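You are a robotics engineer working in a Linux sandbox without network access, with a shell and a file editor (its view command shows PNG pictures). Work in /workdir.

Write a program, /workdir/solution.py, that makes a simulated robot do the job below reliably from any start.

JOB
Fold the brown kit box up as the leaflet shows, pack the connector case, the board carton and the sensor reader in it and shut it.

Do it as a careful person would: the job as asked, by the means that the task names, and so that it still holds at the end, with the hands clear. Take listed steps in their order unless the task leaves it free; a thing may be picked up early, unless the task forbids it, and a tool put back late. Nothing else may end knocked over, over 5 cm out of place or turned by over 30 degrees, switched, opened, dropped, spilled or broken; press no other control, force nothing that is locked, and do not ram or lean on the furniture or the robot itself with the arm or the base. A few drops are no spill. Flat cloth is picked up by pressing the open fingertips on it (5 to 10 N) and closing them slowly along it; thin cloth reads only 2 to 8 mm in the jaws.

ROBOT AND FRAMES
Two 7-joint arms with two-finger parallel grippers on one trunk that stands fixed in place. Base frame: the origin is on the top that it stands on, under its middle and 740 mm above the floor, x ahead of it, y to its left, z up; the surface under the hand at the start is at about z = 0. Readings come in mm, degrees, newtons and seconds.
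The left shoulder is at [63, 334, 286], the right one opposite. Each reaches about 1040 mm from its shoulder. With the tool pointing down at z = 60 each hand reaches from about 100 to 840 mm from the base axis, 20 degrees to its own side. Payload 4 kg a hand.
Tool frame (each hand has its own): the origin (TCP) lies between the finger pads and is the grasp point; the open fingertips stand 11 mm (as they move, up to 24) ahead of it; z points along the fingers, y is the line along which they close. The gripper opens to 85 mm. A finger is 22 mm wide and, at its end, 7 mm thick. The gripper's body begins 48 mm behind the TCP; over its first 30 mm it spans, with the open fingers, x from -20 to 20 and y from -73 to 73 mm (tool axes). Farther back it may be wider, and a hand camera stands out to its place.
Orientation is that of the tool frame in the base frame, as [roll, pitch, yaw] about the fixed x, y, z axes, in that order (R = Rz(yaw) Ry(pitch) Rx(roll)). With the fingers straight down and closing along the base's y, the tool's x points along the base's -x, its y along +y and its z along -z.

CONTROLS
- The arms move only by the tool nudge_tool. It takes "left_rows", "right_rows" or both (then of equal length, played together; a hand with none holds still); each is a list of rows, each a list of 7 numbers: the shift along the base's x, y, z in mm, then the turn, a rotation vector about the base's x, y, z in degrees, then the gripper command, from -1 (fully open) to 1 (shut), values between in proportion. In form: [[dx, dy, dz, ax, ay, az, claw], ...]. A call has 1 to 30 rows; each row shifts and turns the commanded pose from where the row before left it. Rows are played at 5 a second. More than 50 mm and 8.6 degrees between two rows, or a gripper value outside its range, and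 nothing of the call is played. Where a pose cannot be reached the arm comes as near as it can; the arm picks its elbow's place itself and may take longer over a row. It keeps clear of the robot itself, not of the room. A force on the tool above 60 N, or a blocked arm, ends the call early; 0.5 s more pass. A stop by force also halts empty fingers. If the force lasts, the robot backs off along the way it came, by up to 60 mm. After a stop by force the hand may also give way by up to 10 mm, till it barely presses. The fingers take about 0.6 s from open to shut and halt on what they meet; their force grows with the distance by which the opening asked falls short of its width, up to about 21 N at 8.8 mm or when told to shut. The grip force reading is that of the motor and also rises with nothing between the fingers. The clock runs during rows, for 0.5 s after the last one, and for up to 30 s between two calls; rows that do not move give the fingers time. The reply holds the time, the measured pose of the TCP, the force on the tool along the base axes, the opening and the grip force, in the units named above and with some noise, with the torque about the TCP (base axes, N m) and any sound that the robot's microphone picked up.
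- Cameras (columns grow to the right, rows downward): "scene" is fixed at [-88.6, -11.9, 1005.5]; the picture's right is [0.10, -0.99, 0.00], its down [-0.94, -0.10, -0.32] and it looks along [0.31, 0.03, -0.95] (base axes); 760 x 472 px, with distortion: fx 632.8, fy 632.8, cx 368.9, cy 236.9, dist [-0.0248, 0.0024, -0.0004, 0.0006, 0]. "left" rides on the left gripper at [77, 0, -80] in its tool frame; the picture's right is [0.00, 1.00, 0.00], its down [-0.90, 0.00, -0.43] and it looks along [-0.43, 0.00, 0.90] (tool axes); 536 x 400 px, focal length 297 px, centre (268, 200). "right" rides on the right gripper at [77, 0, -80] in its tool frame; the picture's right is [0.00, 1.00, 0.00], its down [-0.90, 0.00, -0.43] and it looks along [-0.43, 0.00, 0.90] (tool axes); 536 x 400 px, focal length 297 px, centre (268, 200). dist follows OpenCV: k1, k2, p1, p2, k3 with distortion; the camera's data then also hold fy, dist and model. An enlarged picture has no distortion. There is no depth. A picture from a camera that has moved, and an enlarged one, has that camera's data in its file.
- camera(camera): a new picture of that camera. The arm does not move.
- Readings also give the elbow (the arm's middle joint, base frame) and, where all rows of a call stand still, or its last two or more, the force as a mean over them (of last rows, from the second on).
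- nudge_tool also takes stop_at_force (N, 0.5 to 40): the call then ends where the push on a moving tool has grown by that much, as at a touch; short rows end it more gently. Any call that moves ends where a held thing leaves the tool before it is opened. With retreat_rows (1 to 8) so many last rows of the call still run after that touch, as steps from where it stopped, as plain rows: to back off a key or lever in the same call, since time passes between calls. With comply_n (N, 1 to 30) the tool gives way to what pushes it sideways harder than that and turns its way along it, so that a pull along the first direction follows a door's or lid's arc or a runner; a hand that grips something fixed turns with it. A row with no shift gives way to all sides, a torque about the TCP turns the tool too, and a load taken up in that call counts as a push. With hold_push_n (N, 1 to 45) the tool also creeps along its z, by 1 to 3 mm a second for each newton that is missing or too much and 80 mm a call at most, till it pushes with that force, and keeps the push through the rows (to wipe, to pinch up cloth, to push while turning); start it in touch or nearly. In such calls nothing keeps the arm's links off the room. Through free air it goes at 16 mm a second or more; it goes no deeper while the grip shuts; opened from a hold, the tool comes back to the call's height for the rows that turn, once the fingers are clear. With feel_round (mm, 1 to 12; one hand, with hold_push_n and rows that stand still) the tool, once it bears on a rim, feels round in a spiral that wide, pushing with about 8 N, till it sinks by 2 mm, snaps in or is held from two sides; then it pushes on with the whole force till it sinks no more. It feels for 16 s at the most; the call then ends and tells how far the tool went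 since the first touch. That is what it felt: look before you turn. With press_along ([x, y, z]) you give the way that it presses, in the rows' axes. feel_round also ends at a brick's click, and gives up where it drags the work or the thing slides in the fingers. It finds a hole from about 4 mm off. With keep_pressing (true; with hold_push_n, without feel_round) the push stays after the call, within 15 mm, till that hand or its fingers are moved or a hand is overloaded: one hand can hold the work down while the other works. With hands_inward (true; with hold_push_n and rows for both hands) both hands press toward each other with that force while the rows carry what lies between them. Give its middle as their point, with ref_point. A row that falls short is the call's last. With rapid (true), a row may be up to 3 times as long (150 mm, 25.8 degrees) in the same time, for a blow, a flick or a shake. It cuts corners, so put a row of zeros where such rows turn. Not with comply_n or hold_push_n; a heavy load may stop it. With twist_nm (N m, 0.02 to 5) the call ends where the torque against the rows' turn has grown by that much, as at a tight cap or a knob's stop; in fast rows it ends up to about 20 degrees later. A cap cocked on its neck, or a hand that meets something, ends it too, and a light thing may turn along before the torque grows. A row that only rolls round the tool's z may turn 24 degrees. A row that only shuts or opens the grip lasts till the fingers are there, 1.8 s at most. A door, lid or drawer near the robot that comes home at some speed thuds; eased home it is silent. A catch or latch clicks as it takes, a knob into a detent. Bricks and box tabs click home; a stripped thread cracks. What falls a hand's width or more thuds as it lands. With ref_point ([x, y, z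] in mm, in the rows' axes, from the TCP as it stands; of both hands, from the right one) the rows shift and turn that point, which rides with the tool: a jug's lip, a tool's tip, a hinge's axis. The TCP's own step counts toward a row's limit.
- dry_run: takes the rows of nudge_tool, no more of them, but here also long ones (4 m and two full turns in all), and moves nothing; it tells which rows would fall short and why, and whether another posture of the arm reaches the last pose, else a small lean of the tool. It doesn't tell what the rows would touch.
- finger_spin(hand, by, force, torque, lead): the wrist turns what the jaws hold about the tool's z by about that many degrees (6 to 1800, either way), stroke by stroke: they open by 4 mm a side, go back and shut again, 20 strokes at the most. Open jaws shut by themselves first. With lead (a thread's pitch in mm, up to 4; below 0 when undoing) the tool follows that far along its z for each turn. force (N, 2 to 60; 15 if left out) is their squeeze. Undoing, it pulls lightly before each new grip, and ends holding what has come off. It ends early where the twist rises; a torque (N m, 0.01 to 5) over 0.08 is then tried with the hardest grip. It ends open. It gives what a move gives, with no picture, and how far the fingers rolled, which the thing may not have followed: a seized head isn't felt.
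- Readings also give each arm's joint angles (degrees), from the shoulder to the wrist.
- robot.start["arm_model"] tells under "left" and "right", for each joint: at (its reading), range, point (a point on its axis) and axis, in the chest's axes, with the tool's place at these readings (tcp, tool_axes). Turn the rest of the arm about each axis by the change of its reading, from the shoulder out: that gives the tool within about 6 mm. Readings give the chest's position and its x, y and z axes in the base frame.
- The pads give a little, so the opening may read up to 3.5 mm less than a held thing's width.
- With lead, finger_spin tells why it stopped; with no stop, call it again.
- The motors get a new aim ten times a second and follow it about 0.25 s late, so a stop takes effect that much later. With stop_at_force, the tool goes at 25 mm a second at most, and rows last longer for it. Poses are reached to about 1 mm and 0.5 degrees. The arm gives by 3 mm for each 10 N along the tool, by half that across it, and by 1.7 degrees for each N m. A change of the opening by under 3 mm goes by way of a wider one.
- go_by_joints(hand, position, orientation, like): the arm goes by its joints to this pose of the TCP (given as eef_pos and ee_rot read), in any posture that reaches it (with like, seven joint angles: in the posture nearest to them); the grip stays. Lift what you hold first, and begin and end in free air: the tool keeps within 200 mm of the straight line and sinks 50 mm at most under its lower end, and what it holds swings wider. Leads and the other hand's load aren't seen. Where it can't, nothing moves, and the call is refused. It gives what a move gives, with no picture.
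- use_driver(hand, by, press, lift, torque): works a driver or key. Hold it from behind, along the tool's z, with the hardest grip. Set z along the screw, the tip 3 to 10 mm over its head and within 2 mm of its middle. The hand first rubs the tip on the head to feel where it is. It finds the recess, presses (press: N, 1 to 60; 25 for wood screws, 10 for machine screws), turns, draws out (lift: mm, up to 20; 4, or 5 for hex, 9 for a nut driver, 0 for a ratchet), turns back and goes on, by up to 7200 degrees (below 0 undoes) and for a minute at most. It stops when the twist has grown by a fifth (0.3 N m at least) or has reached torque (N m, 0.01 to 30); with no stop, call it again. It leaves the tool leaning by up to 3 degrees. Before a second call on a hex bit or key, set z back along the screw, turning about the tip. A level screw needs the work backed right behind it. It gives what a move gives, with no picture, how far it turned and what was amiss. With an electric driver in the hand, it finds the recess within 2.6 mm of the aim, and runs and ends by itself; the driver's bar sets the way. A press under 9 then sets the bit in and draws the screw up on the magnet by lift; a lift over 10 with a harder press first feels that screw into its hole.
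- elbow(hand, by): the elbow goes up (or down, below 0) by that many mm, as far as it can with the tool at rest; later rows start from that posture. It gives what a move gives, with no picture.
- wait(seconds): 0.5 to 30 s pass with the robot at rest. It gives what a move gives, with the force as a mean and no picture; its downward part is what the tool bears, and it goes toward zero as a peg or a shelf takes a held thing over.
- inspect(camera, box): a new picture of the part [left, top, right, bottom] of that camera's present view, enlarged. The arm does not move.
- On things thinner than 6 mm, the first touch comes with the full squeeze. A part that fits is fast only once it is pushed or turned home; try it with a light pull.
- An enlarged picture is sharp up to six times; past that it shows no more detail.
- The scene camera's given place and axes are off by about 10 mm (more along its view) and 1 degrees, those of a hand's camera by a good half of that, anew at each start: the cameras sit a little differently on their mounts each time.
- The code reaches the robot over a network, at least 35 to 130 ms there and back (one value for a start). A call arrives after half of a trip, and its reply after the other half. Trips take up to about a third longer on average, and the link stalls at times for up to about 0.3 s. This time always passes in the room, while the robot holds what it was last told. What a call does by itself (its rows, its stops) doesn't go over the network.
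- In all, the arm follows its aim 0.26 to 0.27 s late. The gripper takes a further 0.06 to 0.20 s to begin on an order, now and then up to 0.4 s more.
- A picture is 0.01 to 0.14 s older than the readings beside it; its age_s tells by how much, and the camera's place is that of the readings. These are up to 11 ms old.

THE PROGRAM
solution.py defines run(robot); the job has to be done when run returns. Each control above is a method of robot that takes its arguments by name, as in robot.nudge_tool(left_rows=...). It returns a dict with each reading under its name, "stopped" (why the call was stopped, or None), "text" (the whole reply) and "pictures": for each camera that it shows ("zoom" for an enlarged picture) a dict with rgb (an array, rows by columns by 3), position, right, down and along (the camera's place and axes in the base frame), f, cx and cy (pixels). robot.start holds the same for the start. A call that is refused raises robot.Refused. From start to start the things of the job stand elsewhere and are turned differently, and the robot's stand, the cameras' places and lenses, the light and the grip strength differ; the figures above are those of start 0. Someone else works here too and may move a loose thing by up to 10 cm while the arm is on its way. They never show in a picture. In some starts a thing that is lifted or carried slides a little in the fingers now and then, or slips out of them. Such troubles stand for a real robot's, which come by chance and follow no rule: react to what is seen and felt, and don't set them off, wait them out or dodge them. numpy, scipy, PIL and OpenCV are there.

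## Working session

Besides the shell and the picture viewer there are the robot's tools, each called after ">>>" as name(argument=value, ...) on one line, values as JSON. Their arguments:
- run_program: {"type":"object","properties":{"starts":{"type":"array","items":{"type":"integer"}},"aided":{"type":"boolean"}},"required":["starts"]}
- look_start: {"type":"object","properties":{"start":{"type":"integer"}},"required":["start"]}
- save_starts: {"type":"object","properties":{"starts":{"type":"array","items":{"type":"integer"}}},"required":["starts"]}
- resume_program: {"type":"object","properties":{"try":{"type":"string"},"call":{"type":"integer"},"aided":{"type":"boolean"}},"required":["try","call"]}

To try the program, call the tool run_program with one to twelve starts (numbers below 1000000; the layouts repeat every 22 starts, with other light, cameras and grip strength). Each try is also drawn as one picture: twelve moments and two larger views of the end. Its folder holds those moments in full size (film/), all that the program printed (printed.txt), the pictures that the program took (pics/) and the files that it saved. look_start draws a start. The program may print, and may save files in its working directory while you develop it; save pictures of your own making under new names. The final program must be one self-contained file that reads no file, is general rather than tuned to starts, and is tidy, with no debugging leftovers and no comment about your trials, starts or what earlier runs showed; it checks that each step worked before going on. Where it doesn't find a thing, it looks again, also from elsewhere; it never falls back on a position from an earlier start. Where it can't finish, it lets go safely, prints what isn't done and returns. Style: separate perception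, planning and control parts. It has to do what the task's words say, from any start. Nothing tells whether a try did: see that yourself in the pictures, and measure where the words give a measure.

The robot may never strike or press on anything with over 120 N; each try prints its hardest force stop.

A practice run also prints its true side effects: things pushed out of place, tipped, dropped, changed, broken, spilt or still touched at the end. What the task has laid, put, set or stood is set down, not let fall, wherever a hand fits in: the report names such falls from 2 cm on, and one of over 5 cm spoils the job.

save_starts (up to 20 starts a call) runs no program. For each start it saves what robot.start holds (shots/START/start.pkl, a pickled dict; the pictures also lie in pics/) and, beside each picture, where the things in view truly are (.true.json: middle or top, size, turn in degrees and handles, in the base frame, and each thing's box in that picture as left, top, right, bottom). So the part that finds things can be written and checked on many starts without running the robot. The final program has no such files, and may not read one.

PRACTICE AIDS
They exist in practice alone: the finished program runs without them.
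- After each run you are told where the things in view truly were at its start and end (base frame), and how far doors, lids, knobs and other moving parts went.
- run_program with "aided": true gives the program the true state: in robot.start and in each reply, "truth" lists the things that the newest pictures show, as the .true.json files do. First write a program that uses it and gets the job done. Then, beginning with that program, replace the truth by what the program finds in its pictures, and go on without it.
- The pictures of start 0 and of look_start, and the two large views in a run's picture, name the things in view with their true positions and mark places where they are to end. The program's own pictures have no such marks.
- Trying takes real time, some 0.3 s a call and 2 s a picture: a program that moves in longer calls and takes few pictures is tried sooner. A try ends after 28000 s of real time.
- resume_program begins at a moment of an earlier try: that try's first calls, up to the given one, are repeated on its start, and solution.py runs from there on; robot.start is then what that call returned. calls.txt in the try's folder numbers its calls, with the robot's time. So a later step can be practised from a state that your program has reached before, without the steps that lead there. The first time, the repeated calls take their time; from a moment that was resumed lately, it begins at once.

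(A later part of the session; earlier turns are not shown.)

```bash
cd /workdir && cat fin/a_geom.py fin/c_arm.py
```

```text
"""Fold the brown kit box, pack the connector case, the board carton and the sensor reader, and shut it.

Parts: geometry, perception, planning, control, and the job made of them.  Lengths are in mm, angles in degrees.
"""
import contextlib
import functools
import itertools
import re
from collections import namedtuple

import cv2
import numpy as np
from scipy.optimize import least_squares
from scipy.spatial.transform import Rotation

# --------------------------------------------------------------------------
# Geometry
# --------------------------------------------------------------------------

HANDS = LEFT, RIGHT = "left", "right"
UP = np.array([0.0, 0.0, 1.0])
PAD_HALF_WIDTH, PAD_THICKNESS, FULL_OPENING, MAX_ROWS = 11.0, 6.5, 85.0, 30

Pose = namedtuple("Pose", "p R w")  # TCP, tool axes, opening


class Fault(Exception):
    """A step did not go as planned."""


def unit(v):
    v = np.asarray(v, float)
    return v / np.linalg.norm(v, axis=-1, keepdims=True)


def polar(radius, degrees):
    return radius * np.cos(np.radians(degrees)), radius * np.sin(np.radians(degrees))


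def heading(degrees):
    return np.array([*polar(1.0, degrees), 0.0])


def azimuth(v):
    return float(np.degrees(np.arctan2(v[1], v[0])))


def wrap(degrees, period=360.0):
    return (degrees + period / 2) % period - period / 2


def turn(rotation_vector):
    """Matrix of a rotation vector."""
    return cv2.Rodrigues(np.radians(np.asarray(rotation_vector, float)))[0]


def turn_vector(R):
    return Rotation.from_matrix(R).as_rotvec(degrees=True)


def other(hand):
    return LEFT if hand == RIGHT else RIGHT


def tool_axes(cam, lean=(0.0, 0.0)):
    """Fingers down, camera side toward azimuth cam, wrist leaning by the level vector lean."""
    x = heading(cam)
    return turn([-lean[1], lean[0], 0.0]) @ np.column_stack([x, np.cross(-UP, x), -UP])


def cam_and_lean(R):
    """The inverse of tool_axes."""
    back = -R[:, 2]
    flat = np.hypot(back[0], back[1])
    lean = back[:2] * (np.degrees(np.arctan2(flat, back[2])) / max(flat, 1e-9))
    return azimuth(turn([lean[1], -lean[0], 0.0]) @ R[:, 0]), lean


def finger_length(opening):
    """How far the fingertips stand ahead of the TCP."""
    return float(np.interp(opening, [0, 10, 20, 30, 42, 55, 65, 75, 85],
                           [24, 24, 23.7, 23, 21.7, 19.6, 17.3, 14.5, 11]))


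def tip_pose(point, R, w=0.0, offset=0.0):
    """The fingertips' middle (plus offset along tool y) over point, their lowest corner at its height."""
    p = np.asarray(point, float) - R @ [0.0, offset, finger_length(w)]
    drop = PAD_HALF_WIDTH * abs(R[2, 0]) + (w / 2 + PAD_THICKNESS) * abs(R[2, 1]) - finger_length(w) * R[2, 2]
    return Pose(np.array([p[0], p[1], point[2] + drop]), R, w)


def raised(pose, by):
    return pose._replace(p=pose.p + by * UP)


class Frame:
    """Level axes u, v of a thing on the bench; yaw is the azimuth of u."""

    def __init__(self, x, y, yaw):
        self.centre, self.yaw = np.array([x, y, 0.0]), float(yaw)
        self.axes = np.column_stack([heading(yaw), heading(yaw + 90), UP])

    def world(self, points):
        return self.centre + np.asarray(points, float) @ self.axes.T

    def local(self, points):
        return (np.asarray(points, float) - self.centre) @ self.axes

    def place(self, pose):
        """A pose given in these axes, in the base frame."""
        return Pose(self.world(pose.p), self.axes @ pose.R, pose.w)

    def tip(self, point, cam, lean=(0.0, 0.0), w=0.0):
        return self.place(tip_pose(point, tool_axes(cam, lean), w))

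    def toward(self, goal, t):
        centre = self.centre + t * (goal.centre - self.centre)
        return Frame(centre[0], centre[1], self.yaw + t * wrap(goal.yaw - self.yaw))

    def apart(self, frame, radius):
        """How far a point at that radius may lie from its place in the other frame."""
        return np.linalg.norm(self.centre - frame.centre) + radius * np.radians(abs(wrap(self.yaw - frame.yaw)))


# The blank, with v toward the lid.  It is worked with u pointing away from the robot, hence "far" and "near".
CARD, CREASE_Z = 3.0, 1.5
BASE_U, BASE_V, SIDE_V, LID_U, LID_V = 76.5, 56.6, 53.3, 72.0, 198.7
SIDES = {"far": 1, "near": -1}
ENDS = {"back": 1, "front": -1}

Panel = namedtuple("Panel", "parent hinge out outline")  # out: azimuth from the hinge to the free edge


def mirrored(half):
    return half + [(-u, v) for u, v in half[::-1]]


def blank_panels():
    panels = {
        "base": Panel(None, None, None, mirrored([(BASE_U, -BASE_V), (BASE_U, BASE_V)])),
        "front wall": Panel("base", (0, -BASE_V), -90, mirrored([(76.5, -BASE_V), (76.5, -96)])),
        "wall top": Panel("front wall", (0, -96), -90, mirrored([(73.3, -96), (73.3, -103)])),
        "inner wall": Panel("wall top", (0, -103), -90, mirrored([(73.3, -103), (70.3, -138.3)])),
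        "back wall": Panel("base", (0, BASE_V), 90, mirrored([(76.5, BASE_V), (76.5, 95.6)])),
        "lid": Panel("back wall", (0, 95.6), 90, mirrored([(72.7, 95.6), (72.7, 199.5)])),
        "flap": Panel("lid", (0, LID_V), 90, mirrored([(67, LID_V), (55.6, 229.7)]))}
    for side, s in SIDES.items():
        def flipped(outline):
            return [(s * u, v) for u, v in outline]
        panels[f"{side} side"] = Panel("base", (s * BASE_U, 0), 90 - 90 * s, flipped(
            [(BASE_U, -SIDE_V), (115.5, -SIDE_V), (115.5, SIDE_V), (BASE_U, SIDE_V)]))
        panels[f"{side} wing"] = Panel("lid", (s * LID_U, 0), 90 - 90 * s, flipped(
            [(LID_U, 101), (84, 107.8), (95, 119.8), (102.7, 138.5), (102.7, 180.9), (LID_U, 192.1)]))
        for end, t in ENDS.items():
            reach = 99.7 if t > 0 else 102.7
            panels[f"{side} {end} ear"] = Panel(f"{side} side", (0, t * SIDE_V), 90 * t, flipped(
                [(79.5, t * SIDE_V), (113.6, t * SIDE_V), (113.6, t * (reach - 20)),
                 (103, t * reach), (79.5, t * reach)]))
    return panels


PANELS = blank_panels()
BLANK_CORNERS = np.array([(u, v, 0.0) for panel in PANELS.values() for u, v in panel.outline])


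def placements(frame, angles):
    """Rotation and shift that take each panel from the flat blank to its place."""
    placed = {"base": (frame.axes, frame.centre)}
    for name, panel in list(PANELS.items())[1:]:
        R, t = placed[panel.parent]
        fold, hinge = turn(heading(panel.out - 90) * angles[name]), np.array([*panel.hinge, CREASE_Z])
        placed[name] = R @ fold, t + R @ (hinge - fold @ hinge)
    return placed


ITEM_HEIGHT = 17.0
ITEMS = {"connector case": (32.0, 70.0), "board carton": (48.0, 62.0), "sensor reader": (28.0, 66.0)}

# --------------------------------------------------------------------------
# Planning
# --------------------------------------------------------------------------

UPPER_ARM, FOREARM, WRIST = 421.0, 314.0, 310.0
LAMP_DIRECTION, LAMP_UNDERSIDE, LAMP_LEAN = heading(-42), 455.0, 0.18  # a panel over the bench's right end
LAMP_FROM_BENCH_END = 764.0  # along that direction, from the point of the left end that is abreast of the robot
TURNING_PLACES = [(270, 140), (200, 60), (330, 230)]  # for the left hand; mirrored for the right


def spheres_at(pose):
    """The gripper as spheres (x, y, z, radius)."""
    w, tip = pose.w, finger_length(pose.w)
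    spheres = [(0, 0, -58, 22), (0, 0, -95, 42), (-22, 0, -105, 36), (77, 0, -92, 24), (52, 0, -108, 24)]
    for s in (-1, 1):
        spheres += [(0, s * (w / 2 + 3), tip - 11, 12), (0, s * (w / 2 + 5), tip - 28, 12),
                    (0, s * (w / 2 + 16), -22, 17), (0, s * (33 + 0.25 * w), -43, 20),
                    (0, s * (42 + 0.1 * w), -62, 21), (0, s * 25, -72, 23)]
    spheres = np.array(spheres, float)
    return np.column_stack([pose.p + spheres[:, :3] @ pose.R.T, spheres[:, 3]])


def chain(a, b, radius, count):
    return np.column_stack([np.linspace(a, b, count), np.full(count, float(radius))])


def gap(a, b):
    """Smallest distance between two sets of spheres."""
    distance = np.linalg.norm(a[:, None, :3] - b[None, :, :3], axis=2)
    return float((distance - a[:, 3:] - b[:, 3]).min())


class Arm:
    """Kinematics of one arm; like the controller, it follows the tool with the least joint motion."""

    def __init__(self, model, chest):
        self.q0 = np.array(model["at"], float)
        self.points = np.array(model["point"], float) + chest
        self.axes = np.array([unit(a) for a in model["axis"]])
        self.tcp = np.array(model["tcp"], float) + chest
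        self.tool = np.array(model["tool_axes"], float).T
        self.limits = np.array(model["range"], float)
        self.shoulder = self.points[1]
        self.column = chain(self.points[0] * [1, 1, 0], self.shoulder, 52, 7)

    def forward(self, q):
        R, t = np.eye(3), np.zeros(3)
        points, axes = np.empty((7, 3)), np.empty((7, 3))
        for i in range(7):
            points[i], axes[i] = R @ self.points[i] + t, R @ self.axes[i]
            step = turn(axes[i] * (q[i] - self.q0[i]))
            t, R = step @ (t - points[i]) + points[i], step @ R
        return R @ self.tcp + t, R @ self.tool, points, axes

    def follow(self, q, pose, rounds=10, mobility=1.0):
        """Joint angles at a pose near that of q, or None."""
        for _ in range(rounds):
            p, R, points, axes = self.forward(q)
            error = np.r_[pose.p - p, 300 * cv2.Rodrigues(pose.R @ R.T)[0][:, 0]]
            if np.abs(error).max() < 0.5:
                return q
            J = np.vstack([np.cross(axes, p - points).T, 300 * axes.T]) * mobility
            step = mobility * (J.T @ np.linalg.solve(J @ J.T + 25 * np.eye(6), error))
            q = q + np.degrees(step * min(1.0, 0.4 / np.abs(step).max()))
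        return None

    def posture(self, pose, elbow_limit):
        """Joint angles at a pose with the elbow up, but no farther than that toward the lamp; or None."""
        wrist = pose.p - WRIST * pose.R[:, 2] - self.shoulder
        span, side = np.linalg.norm(wrist), self.axes[0, 2]
        if not 200 < span < UPPER_ARM + FOREARM - 5:
            return None
        inner = np.degrees(np.arccos((UPPER_ARM ** 2 + span ** 2 - FOREARM ** 2) / (2 * UPPER_ARM * span)))
        q2 = np.degrees(np.arccos(wrist[2] / span)) - inner
        q4 = np.degrees(np.arccos((span ** 2 - UPPER_ARM ** 2 - FOREARM ** 2) / (2 * UPPER_ARM * FOREARM)))
        cam, lean = cam_and_lean(pose.R)
        seed = np.array([side * azimuth(wrist), q2, 0, q4, 0, 180 - q2 - q4 + lean @ unit(wrist[:2]),
                         side * wrap(cam - azimuth(wrist))])
        q = self.follow(seed, pose, 30, np.array([1, 1, 0.6, 1, 1, 1, 2]))
        for _ in range(12):
            if q is None or self.forward(q)[2][3] @ LAMP_DIRECTION < elbow_limit:
                break
            q = self.follow(q + [0, 0, 7, 0, 0, 0, 0], pose, 30, np.array([1, 1, 0, 1, 1, 1, 2]))
        return q

    def slack(self, q):
        """Degrees left to the nearest joint limit."""
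        return float(np.minimum(q - self.limits[:, 0], self.limits[:, 1] - q).min())

    def spheres(self, q, w):
        p, R, points, _ = self.forward(q)
        return np.vstack([spheres_at(Pose(p, R, w)), chain(p - 135 * R[:, 2], points[5], 47, 6),
                          chain(points[5], points[3], 52, 7), chain(points[3], points[1], 55, 8)[:-2]])

    def ease(self, point, room=285.0):
        """The least lean (base axes) that keeps the wrist that far from the shoulder with the fingertips at point."""
        away = np.asarray(point, float)[:2] - self.shoulder[:2]
        return unit(away) * np.degrees(np.arcsin(np.clip((room - np.linalg.norm(away)) / 334, 0, 0.8)))


def between(a, b, t):
    return Pose(a.p + t * (b.p - a.p), turn(t * turn_vector(b.R @ a.R.T)) @ a.R, a.w + t * (b.w - a.w))


def subdivide(starts, ways, step, max_turn=8.0):
    """One pose a row for each hand; the hands reach their n-th waypoints together."""
    rows = {hand: [] for hand in ways}
    last = dict(starts)
    for i in range(max(len(way) for way in ways.values())):
        goal = {hand: way[min(i, len(way) - 1)] for hand, way in ways.items()}
        size = max(max(np.linalg.norm(goal[h].p - last[h].p) / step,
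                       np.linalg.norm(turn_vector(goal[h].R @ last[h].R.T)) / max_turn) for h in ways)
        count = max(1, int(np.ceil(size - 1e-6)))
        for hand in ways:
            rows[hand] += [between(last[hand], goal[hand], (k + 1) / count) for k in range(count)]
        last.update(goal)
    return rows


Forecast = namedtuple("Forecast", "slack clearance q")


class Room:
    """The two arms and what they have to keep clear of."""

    def __init__(self, start):
        chest = np.array(start["chest position"], float)
        self.arms = {hand: Arm(start["arm_model"][hand], chest) for hand in HANDS}
        self.post = np.vstack([chain([0, 0, 10], [0, 0, 70], 47, 3), chain([-10, 0, 92], [42, 0, 92], 30, 4),
                               chain([0, 0, 120], [-70, 0, 800], 26, 22)])
        self.leaflet, self.bench_end = Frame(370, 0, 0), 510.0  # as cramped as can be, until they are seen
        self.box = np.zeros((1, 3))  # points along its edges

    def lamp_distance(self):
        return LAMP_FROM_BENCH_END + self.bench_end * LAMP_DIRECTION[1]

    def posture(self, hand, pose, spare=0.0):
        return self.arms[hand].posture(pose, min(self.lamp_distance() - 125, 320) - spare)

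    def body(self, q, widths):
        return np.vstack([self.post] + [part for hand, arm in self.arms.items()
                                        for part in (arm.column, arm.spheres(q[hand], widths[hand]))])

    def off_leaflet(self, points):
        u, v, z = self.leaflet.local(points).T
        across, up = polar(1.0, LEAFLET_LEAN)
        return np.maximum(z * up - u * across, np.abs(v) - LEAFLET_HALF_WIDTH - 10)

    def clearance(self, hand, body):
        """Distance of an arm from all that stands still."""
        above = body[:, 2] - LAMP_UNDERSIDE
        short = self.lamp_distance() - body[:, :3] @ LAMP_DIRECTION
        lamp = np.where(above > 0, short - LAMP_LEAN * above, np.hypot(np.maximum(short, 0), above))
        return min((np.minimum(lamp, self.off_leaflet(body[:, :3])) - body[:, 3]).min(), gap(body, self.post),
                   gap(body, self.arms[other(hand)].column), gap(body[:-13], self.arms[hand].column))

    def forecast(self, rows, q, widths, floor=-np.inf):
        """Least joint slack and clearance along rows of poses, and the joint angles at their end."""
        q = dict(q)
        bodies = {hand: self.arms[hand].spheres(q[hand], widths[hand]) for hand in HANDS}
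        slack = clearance = np.inf
        for i in range(len(next(iter(rows.values())))):
            for hand, poses in rows.items():
                arm = self.arms[hand]
                q[hand] = arm.follow(q[hand], poses[i])
                if q[hand] is None:
                    return Forecast(-np.inf, -np.inf, None)
                bodies[hand] = arm.spheres(q[hand], poses[i].w)
                slack = min(slack, arm.slack(q[hand]))
                clearance = min(clearance, self.clearance(hand, bodies[hand]))
            clearance = min(clearance, gap(bodies[LEFT], bodies[RIGHT]))
            if min(slack, clearance) < floor:
                break
        return Forecast(slack, clearance, q)


def flying_height(points, hand, *poses):
    """For the fingertips to pass over these points anywhere from the hand's own side to the poses."""
    side = 1 if hand == LEFT else -1
    inmost = min([60.0] + [side * pose.p[1] for pose in poses]) - 70
    return points[side * points[:, 1] > inmost, 2].max(initial=43.0) + 15


def route(room, q, starts, goals, widths, heights, spare):
    """Joint moves (hand, pose, angles), one arm at a time, that take the hands to their goals with room to spare."""
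    arms, stops, detours, sweeps = room.arms, {}, {}, {}
    for hand in HANDS:
        stops[hand, "start"] = starts[hand], q[hand]
        detours[hand] = [[]]
        goal = goals.get(hand, starts[hand])
        stops[hand, "goal"] = goal, room.posture(hand, goal, spare) if hand in goals else q[hand]
        for k, (x, y) in enumerate(TURNING_PLACES):
            place = np.array([x, y if hand == LEFT else -y, heights[hand] + 50])
            for name, pose in (("out", starts[hand]), ("in", goal)):
                via = Pose(place, tool_axes(cam_and_lean(pose.R)[0], arms[hand].ease(place)), pose.w)
                stops[hand, (name, k)] = via, room.posture(hand, via)
            detours[hand] += [[("out", k)], [("in", k)], [("out", k), ("in", k)]]

    def sweep(hand, a, b):
        if (hand, a, b) not in sweeps:
            qa, qb = stops[hand, a][1], stops[hand, b][1]
            if qa is None or qb is None or arms[hand].slack(qb) < 1 and b != "goal":
                sweeps[hand, a, b] = -np.inf, []
            else:
                count = int(np.abs((qb - qa) * [1, 1, 1, 1, 0.5, 0.7, 0.3]).max() / 4) + 2
                bodies = [arms[hand].spheres(angles, widths[hand]) for angles in np.linspace(qa, qb, count)]
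                lowest = min((body[:, 2] - body[:, 3]).min() for body in bodies[1:])
                clearance = min(room.clearance(hand, body) for body in bodies[1:])
                sweeps[hand, a, b] = min(clearance, lowest - heights[hand] + 30), bodies
        return sweeps[hand, a, b]

    plans = []
    for first in goals:
        second = other(first)
        for a, b in itertools.product(detours[first], detours[second] if second in goals else [[]]):
            a = [(first, name) for name in a + ["goal"]]
            b = [(second, name) for name in b + ["goal"]] if second in goals else []
            plans += [a + b] + ([a[:-1] + b + a[-1:]] if len(a) > 1 and b else [])
    best = -np.inf, None
    for plan in sorted(plans, key=len):
        at, score = {hand: "start" for hand in HANDS}, np.inf
        for hand, name in plan:
            own, bodies = sweep(hand, at[hand], name)
            score = min(score, own)
            if score > best[0]:
                still = arms[other(hand)].spheres(stops[other(hand), at[other(hand)]][1], widths[other(hand)])
                score = min([score] + [gap(body, still) for body in bodies[1:]])
            if score <= best[0]:
                break
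            at[hand] = name
        else:
            best = score + 1, plan
            if score > 6:
                break
    if best[0] < -3:
        raise Fault("no free way for the hands")
    return [(hand, *stops[hand, name]) for hand, name in best[1]]
```

```bash
cd /workdir && cat fin/b_see.py
```

```text
# --------------------------------------------------------------------------
# Perception
# --------------------------------------------------------------------------

BENCH = (-60.0, 400.0, -480.0, 560.0)  # where the things may lie: x from, x to, y from, y to
CARD_TINT = 0.3  # by how much log(red / blue) of card exceeds that of the bench
MOUNT_DOUBT = np.array([5.0, 5.0, 10.0, 0.7, 0.7, 0.7])  # of a camera's place and axes


class View:
    """One picture of a hand's camera, with the robot's body as spheres at that moment."""

    def __init__(self, hand, picture, body):
        self.hand = hand
        self.raw = self.rgb = cv2.GaussianBlur(np.asarray(picture["rgb"], np.float32), (0, 0), 0.7) + 2
        self.given = (np.array(picture["position"], float),
                      np.array([picture["right"], picture["down"], picture["along"]], float))
        self.f, self.middle = float(picture["f"]), np.array([picture["cx"], picture["cy"]], float)
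        self.size = np.array(self.rgb.shape[1::-1])
        self.mount(np.zeros(6))
        self.body = body[np.linalg.norm(body[:, :3] - self.position, axis=1) > body[:, 3] + 12]

    def balance(self, bench_colour):
        """Scale the colours so that the bench is grey."""
        self.rgb = self.raw / np.float32(bench_colour)
        self.logs = np.log(self.rgb + 6)

    def mount(self, correction):
        position, axes = self.given
        self.position, self.axes = position + correction[:3] @ axes, turn(correction[3:]) @ axes

    def project(self, points):
        local = (points - self.position) @ self.axes.T
        return self.middle + self.f * local[..., :2] / np.maximum(local[..., 2:], 1.0)

    def rays(self, pixels):
        flat = (pixels - self.middle) / self.f
        return unit(np.concatenate([flat, np.ones_like(flat[..., :1])], axis=-1) @ self.axes)

    def at_height(self, pixels, z):
        rays = self.rays(pixels)
        return self.position + rays * (z - self.position[2]) / np.minimum(rays[..., 2:], -1e-3)

    def sample(self, image, pixels):
        where = (pixels.reshape(len(pixels), -1, 2) - 0.5).astype(np.float32)
        values = cv2.remap(image, where, None, cv2.INTER_LINEAR, borderMode=cv2.BORDER_REPLICATE)
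        return values.reshape(pixels.shape[:-1] + image.shape[2:])

    def shows(self, points, border=4):
        """Which points lie in the picture and not behind the robot."""
        pixels = self.project(points)
        inside = ((pixels > border) & (pixels < self.size - border)).all(axis=1)
        offsets = points[inside] - self.position
        distance = np.linalg.norm(offsets, axis=1, keepdims=True)
        centres = self.body[:, :3] - self.position
        along = offsets / distance @ centres.T
        hidden = (along > 0) & (along < distance) & ((centres ** 2).sum(axis=1) - along ** 2 < self.body[:, 3] ** 2)
        inside[inside] = ~hidden.any(axis=1)
        return inside

    def from_above(self, image, grid):
        """The image at a grid of points, and where it tells anything."""
        return self.sample(image, self.project(grid)), self.shows(grid.reshape(-1, 3)).reshape(grid.shape[:2])


def bench_grid(step, z):
    x, y = np.meshgrid(np.arange(*BENCH[:2], step), np.arange(*BENCH[2:], step), indexing="ij")
    return np.dstack([x, y, np.full_like(x, z)])


def bench_colour(views):
    """The colour, with blue at 1, of what covers most of the bench's middle and is less red than card."""
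    grid = bench_grid(10.0, 0.0)[12:-3, 15:-14]
    colours = np.vstack([colour[shown] for colour, shown in (view.from_above(view.raw, grid) for view in views)])
    colours = colours / colours[:, 2:]
    low, high = np.percentile(colours[:, 0], [25, 45])
    return np.median(colours[(colours[:, 0] >= low) & (colours[:, 0] <= high)], axis=0)


def redness(rgb):
    """0 for the bench, 1 for card."""
    return np.log(rgb[..., 0] / rgb[..., 2]) / CARD_TINT


class Prism:
    """A convex outline with a height: its bounding planes, and points along its edges with their direction."""

    def __init__(self, outline, height, spacing):
        corners = np.array([(u, v, 0.0) for u, v in outline])
        self.height = height
        points, directions, planes = [], [], [(0, 0, -1, 0), (0, 0, 1, height)]
        for a, b in zip(corners, np.roll(corners, -1, axis=0)):
            count = int(np.linalg.norm(b - a) / spacing)
            points += list(np.linspace(a, b, 2 * count + 1)[1::2])
            directions += [unit(b - a)] * count
            normal = np.cross(unit(b - a), UP)
            normal *= np.sign(normal @ (a - corners.mean(axis=0)))
            planes.append((*normal, normal @ a))
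        self.planes = np.array(planes, float)
        self.points = np.vstack([points, points + height * UP])
        self.directions = np.vstack([directions, directions])

    def hit(self, placement, origin, rays):
        """How far along each ray it is met; infinite where it is not."""
        R, t = placement
        room = self.planes[:, 3] - self.planes[:, :3] @ ((origin - t) @ R)
        rate = rays @ R @ self.planes[:, :3].T
        at = room / np.where(np.abs(rate) < 1e-9, 1e-9, rate)
        enter, leave = np.where(rate < 0, at, -np.inf).max(axis=1), np.where(rate >= 0, at, np.inf).min(axis=1)
        return np.where((enter < leave) & (leave > 0), enter, np.inf)


PRISMS = {name: Prism(panel.outline, CARD, 5.0) for name, panel in PANELS.items()}


def crease_at(name, point):
    """The panel whose crease runs through a point of this one's edge; None where that edge is cut."""
    for each, panel in PANELS.items():
        if panel.parent and name in (each, panel.parent):
            if abs((point[:2] - panel.hinge) @ heading(panel.out)[:2]) < 1:
                return each
    return None


EDGE_CREASES = [crease_at(name, point) for name, prism in PRISMS.items() for point in prism.points]


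def edge_normals(view, points, directions):
    """Pixels of points on edges, and the edges' normals in the picture."""
    pixels = view.project(points)
    return pixels, unit((view.project(points + directions) - pixels)[:, ::-1] * [1, -1] + 1e-9)


def edge_contrast(view, pixels, normals):
    """From 0 for no edge to 1 for a clear one."""
    across = view.sample(view.logs, pixels + 1.2 * normals) - view.sample(view.logs, pixels - 1.2 * normals)
    return np.tanh(np.abs(across).sum(axis=-1) / 0.6)


class Shape:
    """The box in one state: the points along its edges and what a ray meets of it."""

    def __init__(self, frame, angles):
        self.angles, self.placed = angles, placements(frame, angles)
        parts = [(prism, *self.placed[name]) for name, prism in PRISMS.items()]
        self.points = np.vstack([prism.points @ R.T + t for prism, R, t in parts])
        self.directions = np.vstack([prism.directions @ R.T for prism, R, _ in parts])

    def depth(self, view, pixels):
        rays = view.rays(pixels)
        return np.min([prism.hit(self.placed[name], view.position, rays) for name, prism in PRISMS.items()], axis=0)

    def bares(self, view, points):
        """Which points are hidden neither by the robot nor by the card."""
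        shown = view.shows(points)
        distance = np.linalg.norm(points[shown] - view.position, axis=1)
        shown[shown] = self.depth(view, view.project(points[shown])) > distance - 0.7
        return shown

    def agreement(self, views):
        """The edges that the pictures show, less those that they lack; creases count by their bend."""
        weights = np.array([min(abs(self.angles[name]) / 180, 0.3) if name else 1.0 for name in EDGE_CREASES])
        total = 0.0
        for view in views:
            seen = self.bares(view, self.points)
            if seen.any():
                pixels, normals = edge_normals(view, self.points[seen], self.directions[seen])
                total += weights[seen] @ (edge_contrast(view, pixels, normals) - 0.45)
        return total

    def silhouette(self, view):
        """Indices, pixels and outward normals of the edge points that stand out against the bench."""
        index = np.flatnonzero(view.shows(self.points))
        pixels, normals = edge_normals(view, self.points[index], self.directions[index])
        free = [np.isinf(self.depth(view, pixels + 0.05 * sign * normals)) for sign in (1, -1)]
        normals[free[1]] *= -1
        keep = free[0] != free[1]
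        for distance in (2.5, 5.0):
            keep &= np.isinf(self.depth(view, pixels + distance * normals))
        return index[keep], pixels[keep], normals[keep]


def profiles(view, image, pixels, normals, reach):
    """The image along each normal in half pixels, averaged across it, and those offsets."""
    offsets = np.arange(-reach, reach + 0.25, 0.5)
    lines = pixels[:, None] + offsets[:, None] * normals[:, None]
    across = normals[:, None, ::-1] * [1, -1]
    return np.mean([view.sample(image, lines + k * across) for k in (-1.5, 0, 1.5)], axis=0), offsets


def card_edges(view, pixels, normals, reach):
    """How far along each normal the card gives way to the bench, and whether it does so clearly."""
    colour, offsets = profiles(view, view.rgb, pixels, normals, reach + 3)
    brown, red = colour[..., 0] - colour[..., 2], redness(colour)
    drop = brown[:, 4:-8] - brown[:, 8:-4]
    step = (red[:, :-12] > 0.55) & (red[:, 12:] < 0.45)
    offsets = offsets[6:-6]
    score = np.where(step, drop, 0) * np.exp(-(offsets / (1.5 * reach)) ** 2)
    rows, k = np.arange(len(pixels)), score[:, 1:-1].argmax(axis=1) + 1
    before, peak, after = drop[rows, k - 1], drop[rows, k], drop[rows, k + 1]
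    fine = np.clip(0.5 * (after - before) / np.maximum(2 * peak - before - after, 1e-3), -1, 1)
    return offsets[k] + 0.5 * fine, score[rows, k] > 0


def search_box(views, angles):
    """The place where the box's plan covers the most card and the least bench."""
    step, half = 4.0, 62
    grid = bench_grid(step, CARD)
    votes, counts = np.zeros(grid.shape[:2]), np.zeros(grid.shape[:2])
    for view in views:
        colour, shown = view.from_above(view.rgb, grid)
        votes += shown * np.clip(4 * redness(colour) - 2, -1, 1)
        counts += shown
    card = (votes / np.maximum(counts, 1)).astype(np.float32)
    best = -np.inf, None
    for yaw in range(-180, 180, 3):
        plan = np.zeros((2 * half + 1, 2 * half + 1), np.float32)
        for name, (R, t) in placements(Frame(0, 0, yaw), angles).items():
            corners = np.array([(u, v, CREASE_Z) for u, v in PANELS[name].outline]) @ R.T + t
            cv2.fillConvexPoly(plan, np.int32((corners[:, 1::-1] / step + half) * 16), 1.0, shift=4)
        score = cv2.filter2D(card, -1, plan, borderType=cv2.BORDER_CONSTANT)
        i, j = np.unravel_index(score.argmax(), score.shape)
        if score[i, j] > best[0]:
            best = score[i, j], Frame(*grid[i, j, :2], yaw)
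    return best[1]


Fit = namedtuple("Fit", "frame found support")  # the number and the share of silhouette points that are in place


def fit_box(views, mounts, frame, angles, reaches, calibrate=False):
    """Move the box and, if asked, the cameras till its silhouettes lie on card edges."""
    x = prior = np.r_[frame.centre[:2], frame.yaw]
    spread, own = np.array([30.0, 30.0, 10.0]), Shape(Frame(0, 0, 0), angles).points
    if calibrate:
        x, prior = np.r_[x, mounts[LEFT], mounts[RIGHT]], np.r_[x, np.zeros(12)]
        spread = np.r_[spread, MOUNT_DOUBT, MOUNT_DOUBT]

    def state(x):
        if calibrate:
            mounts.update({LEFT: x[3:9].copy(), RIGHT: x[9:].copy()})
        for view in views:
            view.mount(mounts[view.hand])
        return Frame(*x[:3])

    def misses(x, matches):
        points = state(x).world(own)
        return np.concatenate([((view.project(points[index]) - found) * normals).sum(axis=1)
                               for view, index, found, normals in matches])

    def cost(x, matches, scale):
        miss = misses(x, matches)
        return np.r_[0.5 * np.sign(miss) * scale * np.sqrt(np.log1p((miss / scale) ** 2)), (x - prior) / spread]

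    for reach in reaches:
        shape, matches, total = Shape(state(x), angles), [], 0
        for view in views:
            index, pixels, normals = shape.silhouette(view)
            if len(index):
                offsets, clear = card_edges(view, pixels, normals, reach)
                matches.append((view, index[clear], (pixels + offsets[:, None] * normals)[clear], normals[clear]))
                total += len(index)
        if sum(len(match[1]) for match in matches) < 10:
            return Fit(frame, 0, float(total < 25))
        x = least_squares(cost, x, x_scale=spread, max_nfev=6, args=(matches, max(0.6, reach / 5))).x
    found = int((np.abs(misses(x, matches)) < 2.5).sum())
    return Fit(state(x), found, found / total)


def fit_angles(views, frame, seeds, names):
    """From the best of some guesses, turn these panels in turn to where the pictures bear them out best."""
    def merit(angles):
        doubt = min(sum(min(abs(angles[name] - seed[name]), 25) for name in names) for seed in seeds)
        return Shape(frame, angles).agreement(views) - 0.25 * doubt
    best = max(seeds, key=merit)
    for step in (5, 2):
        for name in names:
            lowest = -60 if name.endswith(" ear") else 0
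            choices = range(lowest, 106, step) if step > 2 else best[name] + np.arange(-4, 5, step)
            best = max([best] + [{**best, name: float(angle)} for angle in choices], key=merit)
    return best


# label: its half sizes; band: its width; hue: which channel exceeds which, and by how much
Face = namedtuple("Face", "body label band band_colour hue")
FACES = {"connector case": Face((40, 85, 170), (13.3, 29.0), 7.8, (60, 70, 85), (2, 0, 0.4)),
         "board carton": Face((195, 195, 195), (18.0, 27.0), 10.7, (65, 150, 90), (1, 0, 0.3)),
         "sensor reader": Face((35, 35, 35), (10.7, 24.5), 6.4, (175, 65, 60), (0, 1, 0.55))}


def item_marks(views, name):
    """Places that show the item's own colour, those that show most of it first."""
    channel, over, by = FACES[name].hue
    marks = []
    for view in views:
        excess = view.logs[..., channel] - view.logs[..., over]
        mask = (excess > by) & (view.logs[..., channel] > view.logs[..., 3 - channel - over] + 0.05)
        _, _, stats, centres = cv2.connectedComponentsWithStats(mask.astype(np.uint8))
        places = view.at_height(centres[1:] + 0.5, ITEM_HEIGHT + CARD / 2)
        areas = stats[1:, 4] * (np.linalg.norm(places - view.position, axis=1) / view.f) ** 2
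        for place, area, shown in zip(places, areas, view.shows(places, 0)):
            if shown and 8 < area < 4000 and BENCH[0] < place[0] < BENCH[1] and BENCH[2] < place[1] < BENCH[3]:
                marks.append((place, area))
    groups = []
    while marks:
        first = max(marks, key=lambda mark: mark[1])[0]
        near = [mark for mark in marks if np.linalg.norm(mark[0] - first) < 50]
        marks = [mark for mark in marks if np.linalg.norm(mark[0] - first) >= 50]
        places, areas = zip(*near)
        groups.append((np.average(places, 0, areas), sum(areas)))
    return [place for place, _ in sorted(groups, key=lambda group: -group[1])]


def item_points(name, frame, z, inset=0.0):
    """A grid over an item's plan at that height."""
    width, length = np.array(ITEMS[name]) / 2 - inset
    return frame.world([(u, v, z) for u in np.linspace(-width, width, 4) for v in np.linspace(-length, length, 7)])


def detail(logs):
    """Brightness and hue of a picture, without its grain and its shadows."""
    parts = logs @ np.float32([[1 / 3, 2, 1], [1 / 3, -2, 1], [1 / 3, 0, -2]])
    contrast = cv2.GaussianBlur(parts, (0, 0), 1.3) - cv2.GaussianBlur(parts, (0, 0), 3.2)
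    return np.tanh(3 * contrast) * np.float32([1.7, 1, 1])


@functools.lru_cache(maxsize=300)
def face_pattern(name, yaw):
    """The detail of an item's top, a mm to the pixel, and its mask."""
    face, (width, length) = FACES[name], np.array(ITEMS[name]) / 2
    x, y = np.mgrid[-40:41, -40:41]
    u, v, _ = np.moveaxis(Frame(0, 0, yaw).local(np.dstack([x, y, 0 * x])), 2, 0)
    (a, b), logs = face.label, np.zeros((*x.shape, 3)) + np.log(np.add(face.body, 70) / 2)
    body, label, band = (-width, width, -length, length), (-a, a, -b, b), (-a, face.band - a, -b, b)
    barcode, text = (0.3 * a, 0.73 * a, -0.82 * b, 0.1 * b), (-0.15 * a, 0.1 * a, -0.85 * b, 0.8 * b)
    colours = face.body, 205, face.band_colour, 75, 170
    for (left, right, low, high), colour in zip((body, label, band, barcode, text), colours):
        cover = np.clip(np.minimum.reduce([u - left, right - u, v - low, high - v]) + 0.5, 0, 1)[..., None]
        logs += cover * (np.log(colour) - logs)
    mask = np.float32((np.abs(u) < width - 1) & (np.abs(v) < length - 1))
    return detail(np.float32(logs)) * mask[..., None], mask


def fit_item(views, shape, name, near, floor):
    """The frame, with v along its length, in which an item's top matches the pictures best, and that likeness."""
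    x, y = np.mgrid[-76:77, -76:77]
    grid = np.dstack([near[0] + x, near[1] + y, np.full(x.shape, floor + ITEM_HEIGHT)])
    total, weight, coarse = np.zeros(grid.shape), np.full(x.shape, 1e-9), grid[::4, ::4]
    for view in views:
        bare = np.float32(shape.bares(view, coarse.reshape(-1, 3))).reshape(coarse.shape[:2])
        share = cv2.resize(bare, x.shape) * (200 / np.linalg.norm(near - view.position)) ** 3
        total += share[..., None] * detail(view.sample(view.logs, view.project(grid)))
        weight += share
    seen = np.float32(total / weight[..., None])
    best = -np.inf, Frame(near[0], near[1], 0.0)
    for turns in (np.arange(0, 360, 6), np.arange(-3, 4)):
        for yaw in best[1].yaw + turns:
            pattern, mask = face_pattern(name, yaw)
            power = cv2.matchTemplate((seen ** 2).sum(axis=2), mask, cv2.TM_CCORR) + 50
            likeness = cv2.matchTemplate(seen, pattern, cv2.TM_CCORR) / np.sqrt(power * (pattern ** 2).sum())
            i, j = np.unravel_index(likeness.argmax(), likeness.shape)
            if likeness[i, j] > best[0]:
                best = likeness[i, j], Frame(*grid[i + 40, j + 40, :2], yaw)
    return best[::-1]


LEAFLET_LEAN, LEAFLET_HALF_WIDTH = 35.0, 210.0


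def find_leaflet(views):
    """The frame of the leaflet's foot, a long straight edge beyond the things; u points away from the robot."""
    depth, along = np.meshgrid(np.arange(355.0, 450.0), np.arange(-420.0, 480.0, 6.0), indexing="ij")
    found = []
    for yaw in np.arange(-16, 16.5, 1.0):
        grid = Frame(0, 0, yaw).world(np.dstack([depth, along, np.ones_like(depth)]))
        edges, counts = np.zeros(depth.shape), np.zeros(depth.shape)
        for view in views:
            logs, shown = view.sample(view.logs, view.project(grid)), view.shows(grid[30])
            step = np.abs(cv2.blur(logs[4:] - logs[:-4], (3, 1))).sum(axis=2)
            edges[2:-2] += np.tanh(step / 0.25) * shown
            counts += shown
        edges = np.where(counts > 0, edges / np.maximum(counts, 1), 0.35)
        score = cv2.blur(edges, (int(LEAFLET_HALF_WIDTH / 3), 1), borderType=cv2.BORDER_CONSTANT)
        i, j = np.unravel_index(score.argmax(), score.shape)
        found.append((score[i, j], Frame(*grid[i, j, :2], yaw)))
    return max(found, key=lambda entry: entry[0])[1]


def find_bench_end(views):
    """The y of the bench's left end, which is the first edge to run all the way beyond the left arm; or None."""
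    x, y = np.meshgrid(np.arange(150.0, 350.0, 8.0), np.arange(390.0, 640.0, 2.0), indexing="ij")
    strong = seen = 0
    for view in views:
        logs, shown = view.from_above(view.logs, np.dstack([x, y, np.zeros_like(x)]))
        both = shown[:, 3:] & shown[:, :-3]
        strong = strong + (both & (np.abs(logs[:, 3:] - logs[:, :-3]).sum(axis=2) > 0.3)).sum(axis=0)
        seen = seen + both.sum(axis=0)
    edges = np.flatnonzero(strong > 0.5 * seen + 2)
    return float(y[0, edges[0] + 3]) if len(edges) else None


class Sight:
    """What the pictures have told of the things."""

    def __init__(self):
        self.mounts, self.colours = {hand: np.zeros(6) for hand in HANDS}, {}
        self.box, self.angles, self.items = None, dict.fromkeys(PANELS, 0.0), dict.fromkeys(ITEMS)

    def adjusted(self, views):
        for view in views:
            if view.hand not in self.colours:
                self.colours[view.hand] = bench_colour([each for each in views if each.hand == view.hand])
            view.balance(self.colours[view.hand])
            view.mount(self.mounts[view.hand])
        return views

    def floor(self, point):
        return CARD if off_card(self.box, self.angles, point) < 0 else 0.0

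    def guesses(self, outcomes):
        """The angles that the box may have after a step with one of these outcomes, or with none."""
        return [{**self.angles, **outcome} for outcome in outcomes] + [self.angles]

    def find_box(self, views, outcomes):
        """Search the whole bench for the box; the first sight of it also shows how the cameras sit."""
        guesses = self.guesses(outcomes)
        fits = [fit_box(views, self.mounts, near, angles, (16, 10, 5, 3, 3), calibrate=not self.box)
                for angles in guesses for near in (search_box(views, angles), self.box) if near]
        return self.follow_box(views, outcomes, max(fits, key=lambda fit: fit.found * fit.support).frame)

    def follow_box(self, views, outcomes, near):
        """Measure the box near a place, and the panels that were worked on; tell whether it is there."""
        guesses = self.guesses(outcomes)
        fit = max((fit_box(views, self.mounts, near, angles, (14, 8, 4, 3)) for angles in guesses),
                  key=lambda fit: fit.found * fit.support)
        worked = [name for name in PANELS if any(name in outcome for outcome in outcomes)]
        angles = fit_angles(views, fit.frame, guesses, worked)
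        fit = fit_box(views, self.mounts, fit.frame, angles, (4, 3))
        if fit.support < 0.65 or fit.found < 50:
            return False
        self.box, self.angles = fit.frame, angles
        return True

    def has_moved(self, views):
        fit = fit_box(views, self.mounts, self.box, self.angles, (8, 4))
        return fit.support < 0.28 or fit.found > 25 and fit.frame.apart(self.box, 100) > 6

    def measure_item(self, views, name, near):
        return fit_item(views, Shape(self.box, self.angles), name, near, self.floor(near))

    def follow_item(self, views, name):
        """Measure an item where it was or where its colour shows; forget a place that is in full view and empty."""
        known = self.items[name]
        places = ([known.centre] if known else []) + item_marks(views, name)[:3]
        fits = [self.measure_item(views, name, near) for near in places]
        frame, likeness = max(fits, key=lambda fit: fit[1], default=(None, 0))
        if likeness > 0.52:
            self.items[name] = frame
        elif known and likeness < 0.4:
            top = item_points(name, known, self.floor(known.centre) + ITEM_HEIGHT)
            if any(Shape(self.box, self.angles).bares(view, top).all() for view in views):
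                self.items[name] = None

    def follow_items(self, views):
        """Tell which items have no known place."""
        for name in ITEMS:
            self.follow_item(views, name)
        return [name for name, frame in self.items.items() if frame is None]


def off_card(frame, angles, point):
    """How far a point is from the plan of the panels that lie flat."""
    at = tuple(frame.local(point)[:2].tolist())
    flat = [name for name, (R, _) in placements(frame, angles).items() if R[2, 2] > 0.97]
    return min(-cv2.pointPolygonTest(np.float32(PANELS[name].outline), at, True) for name in flat)
```

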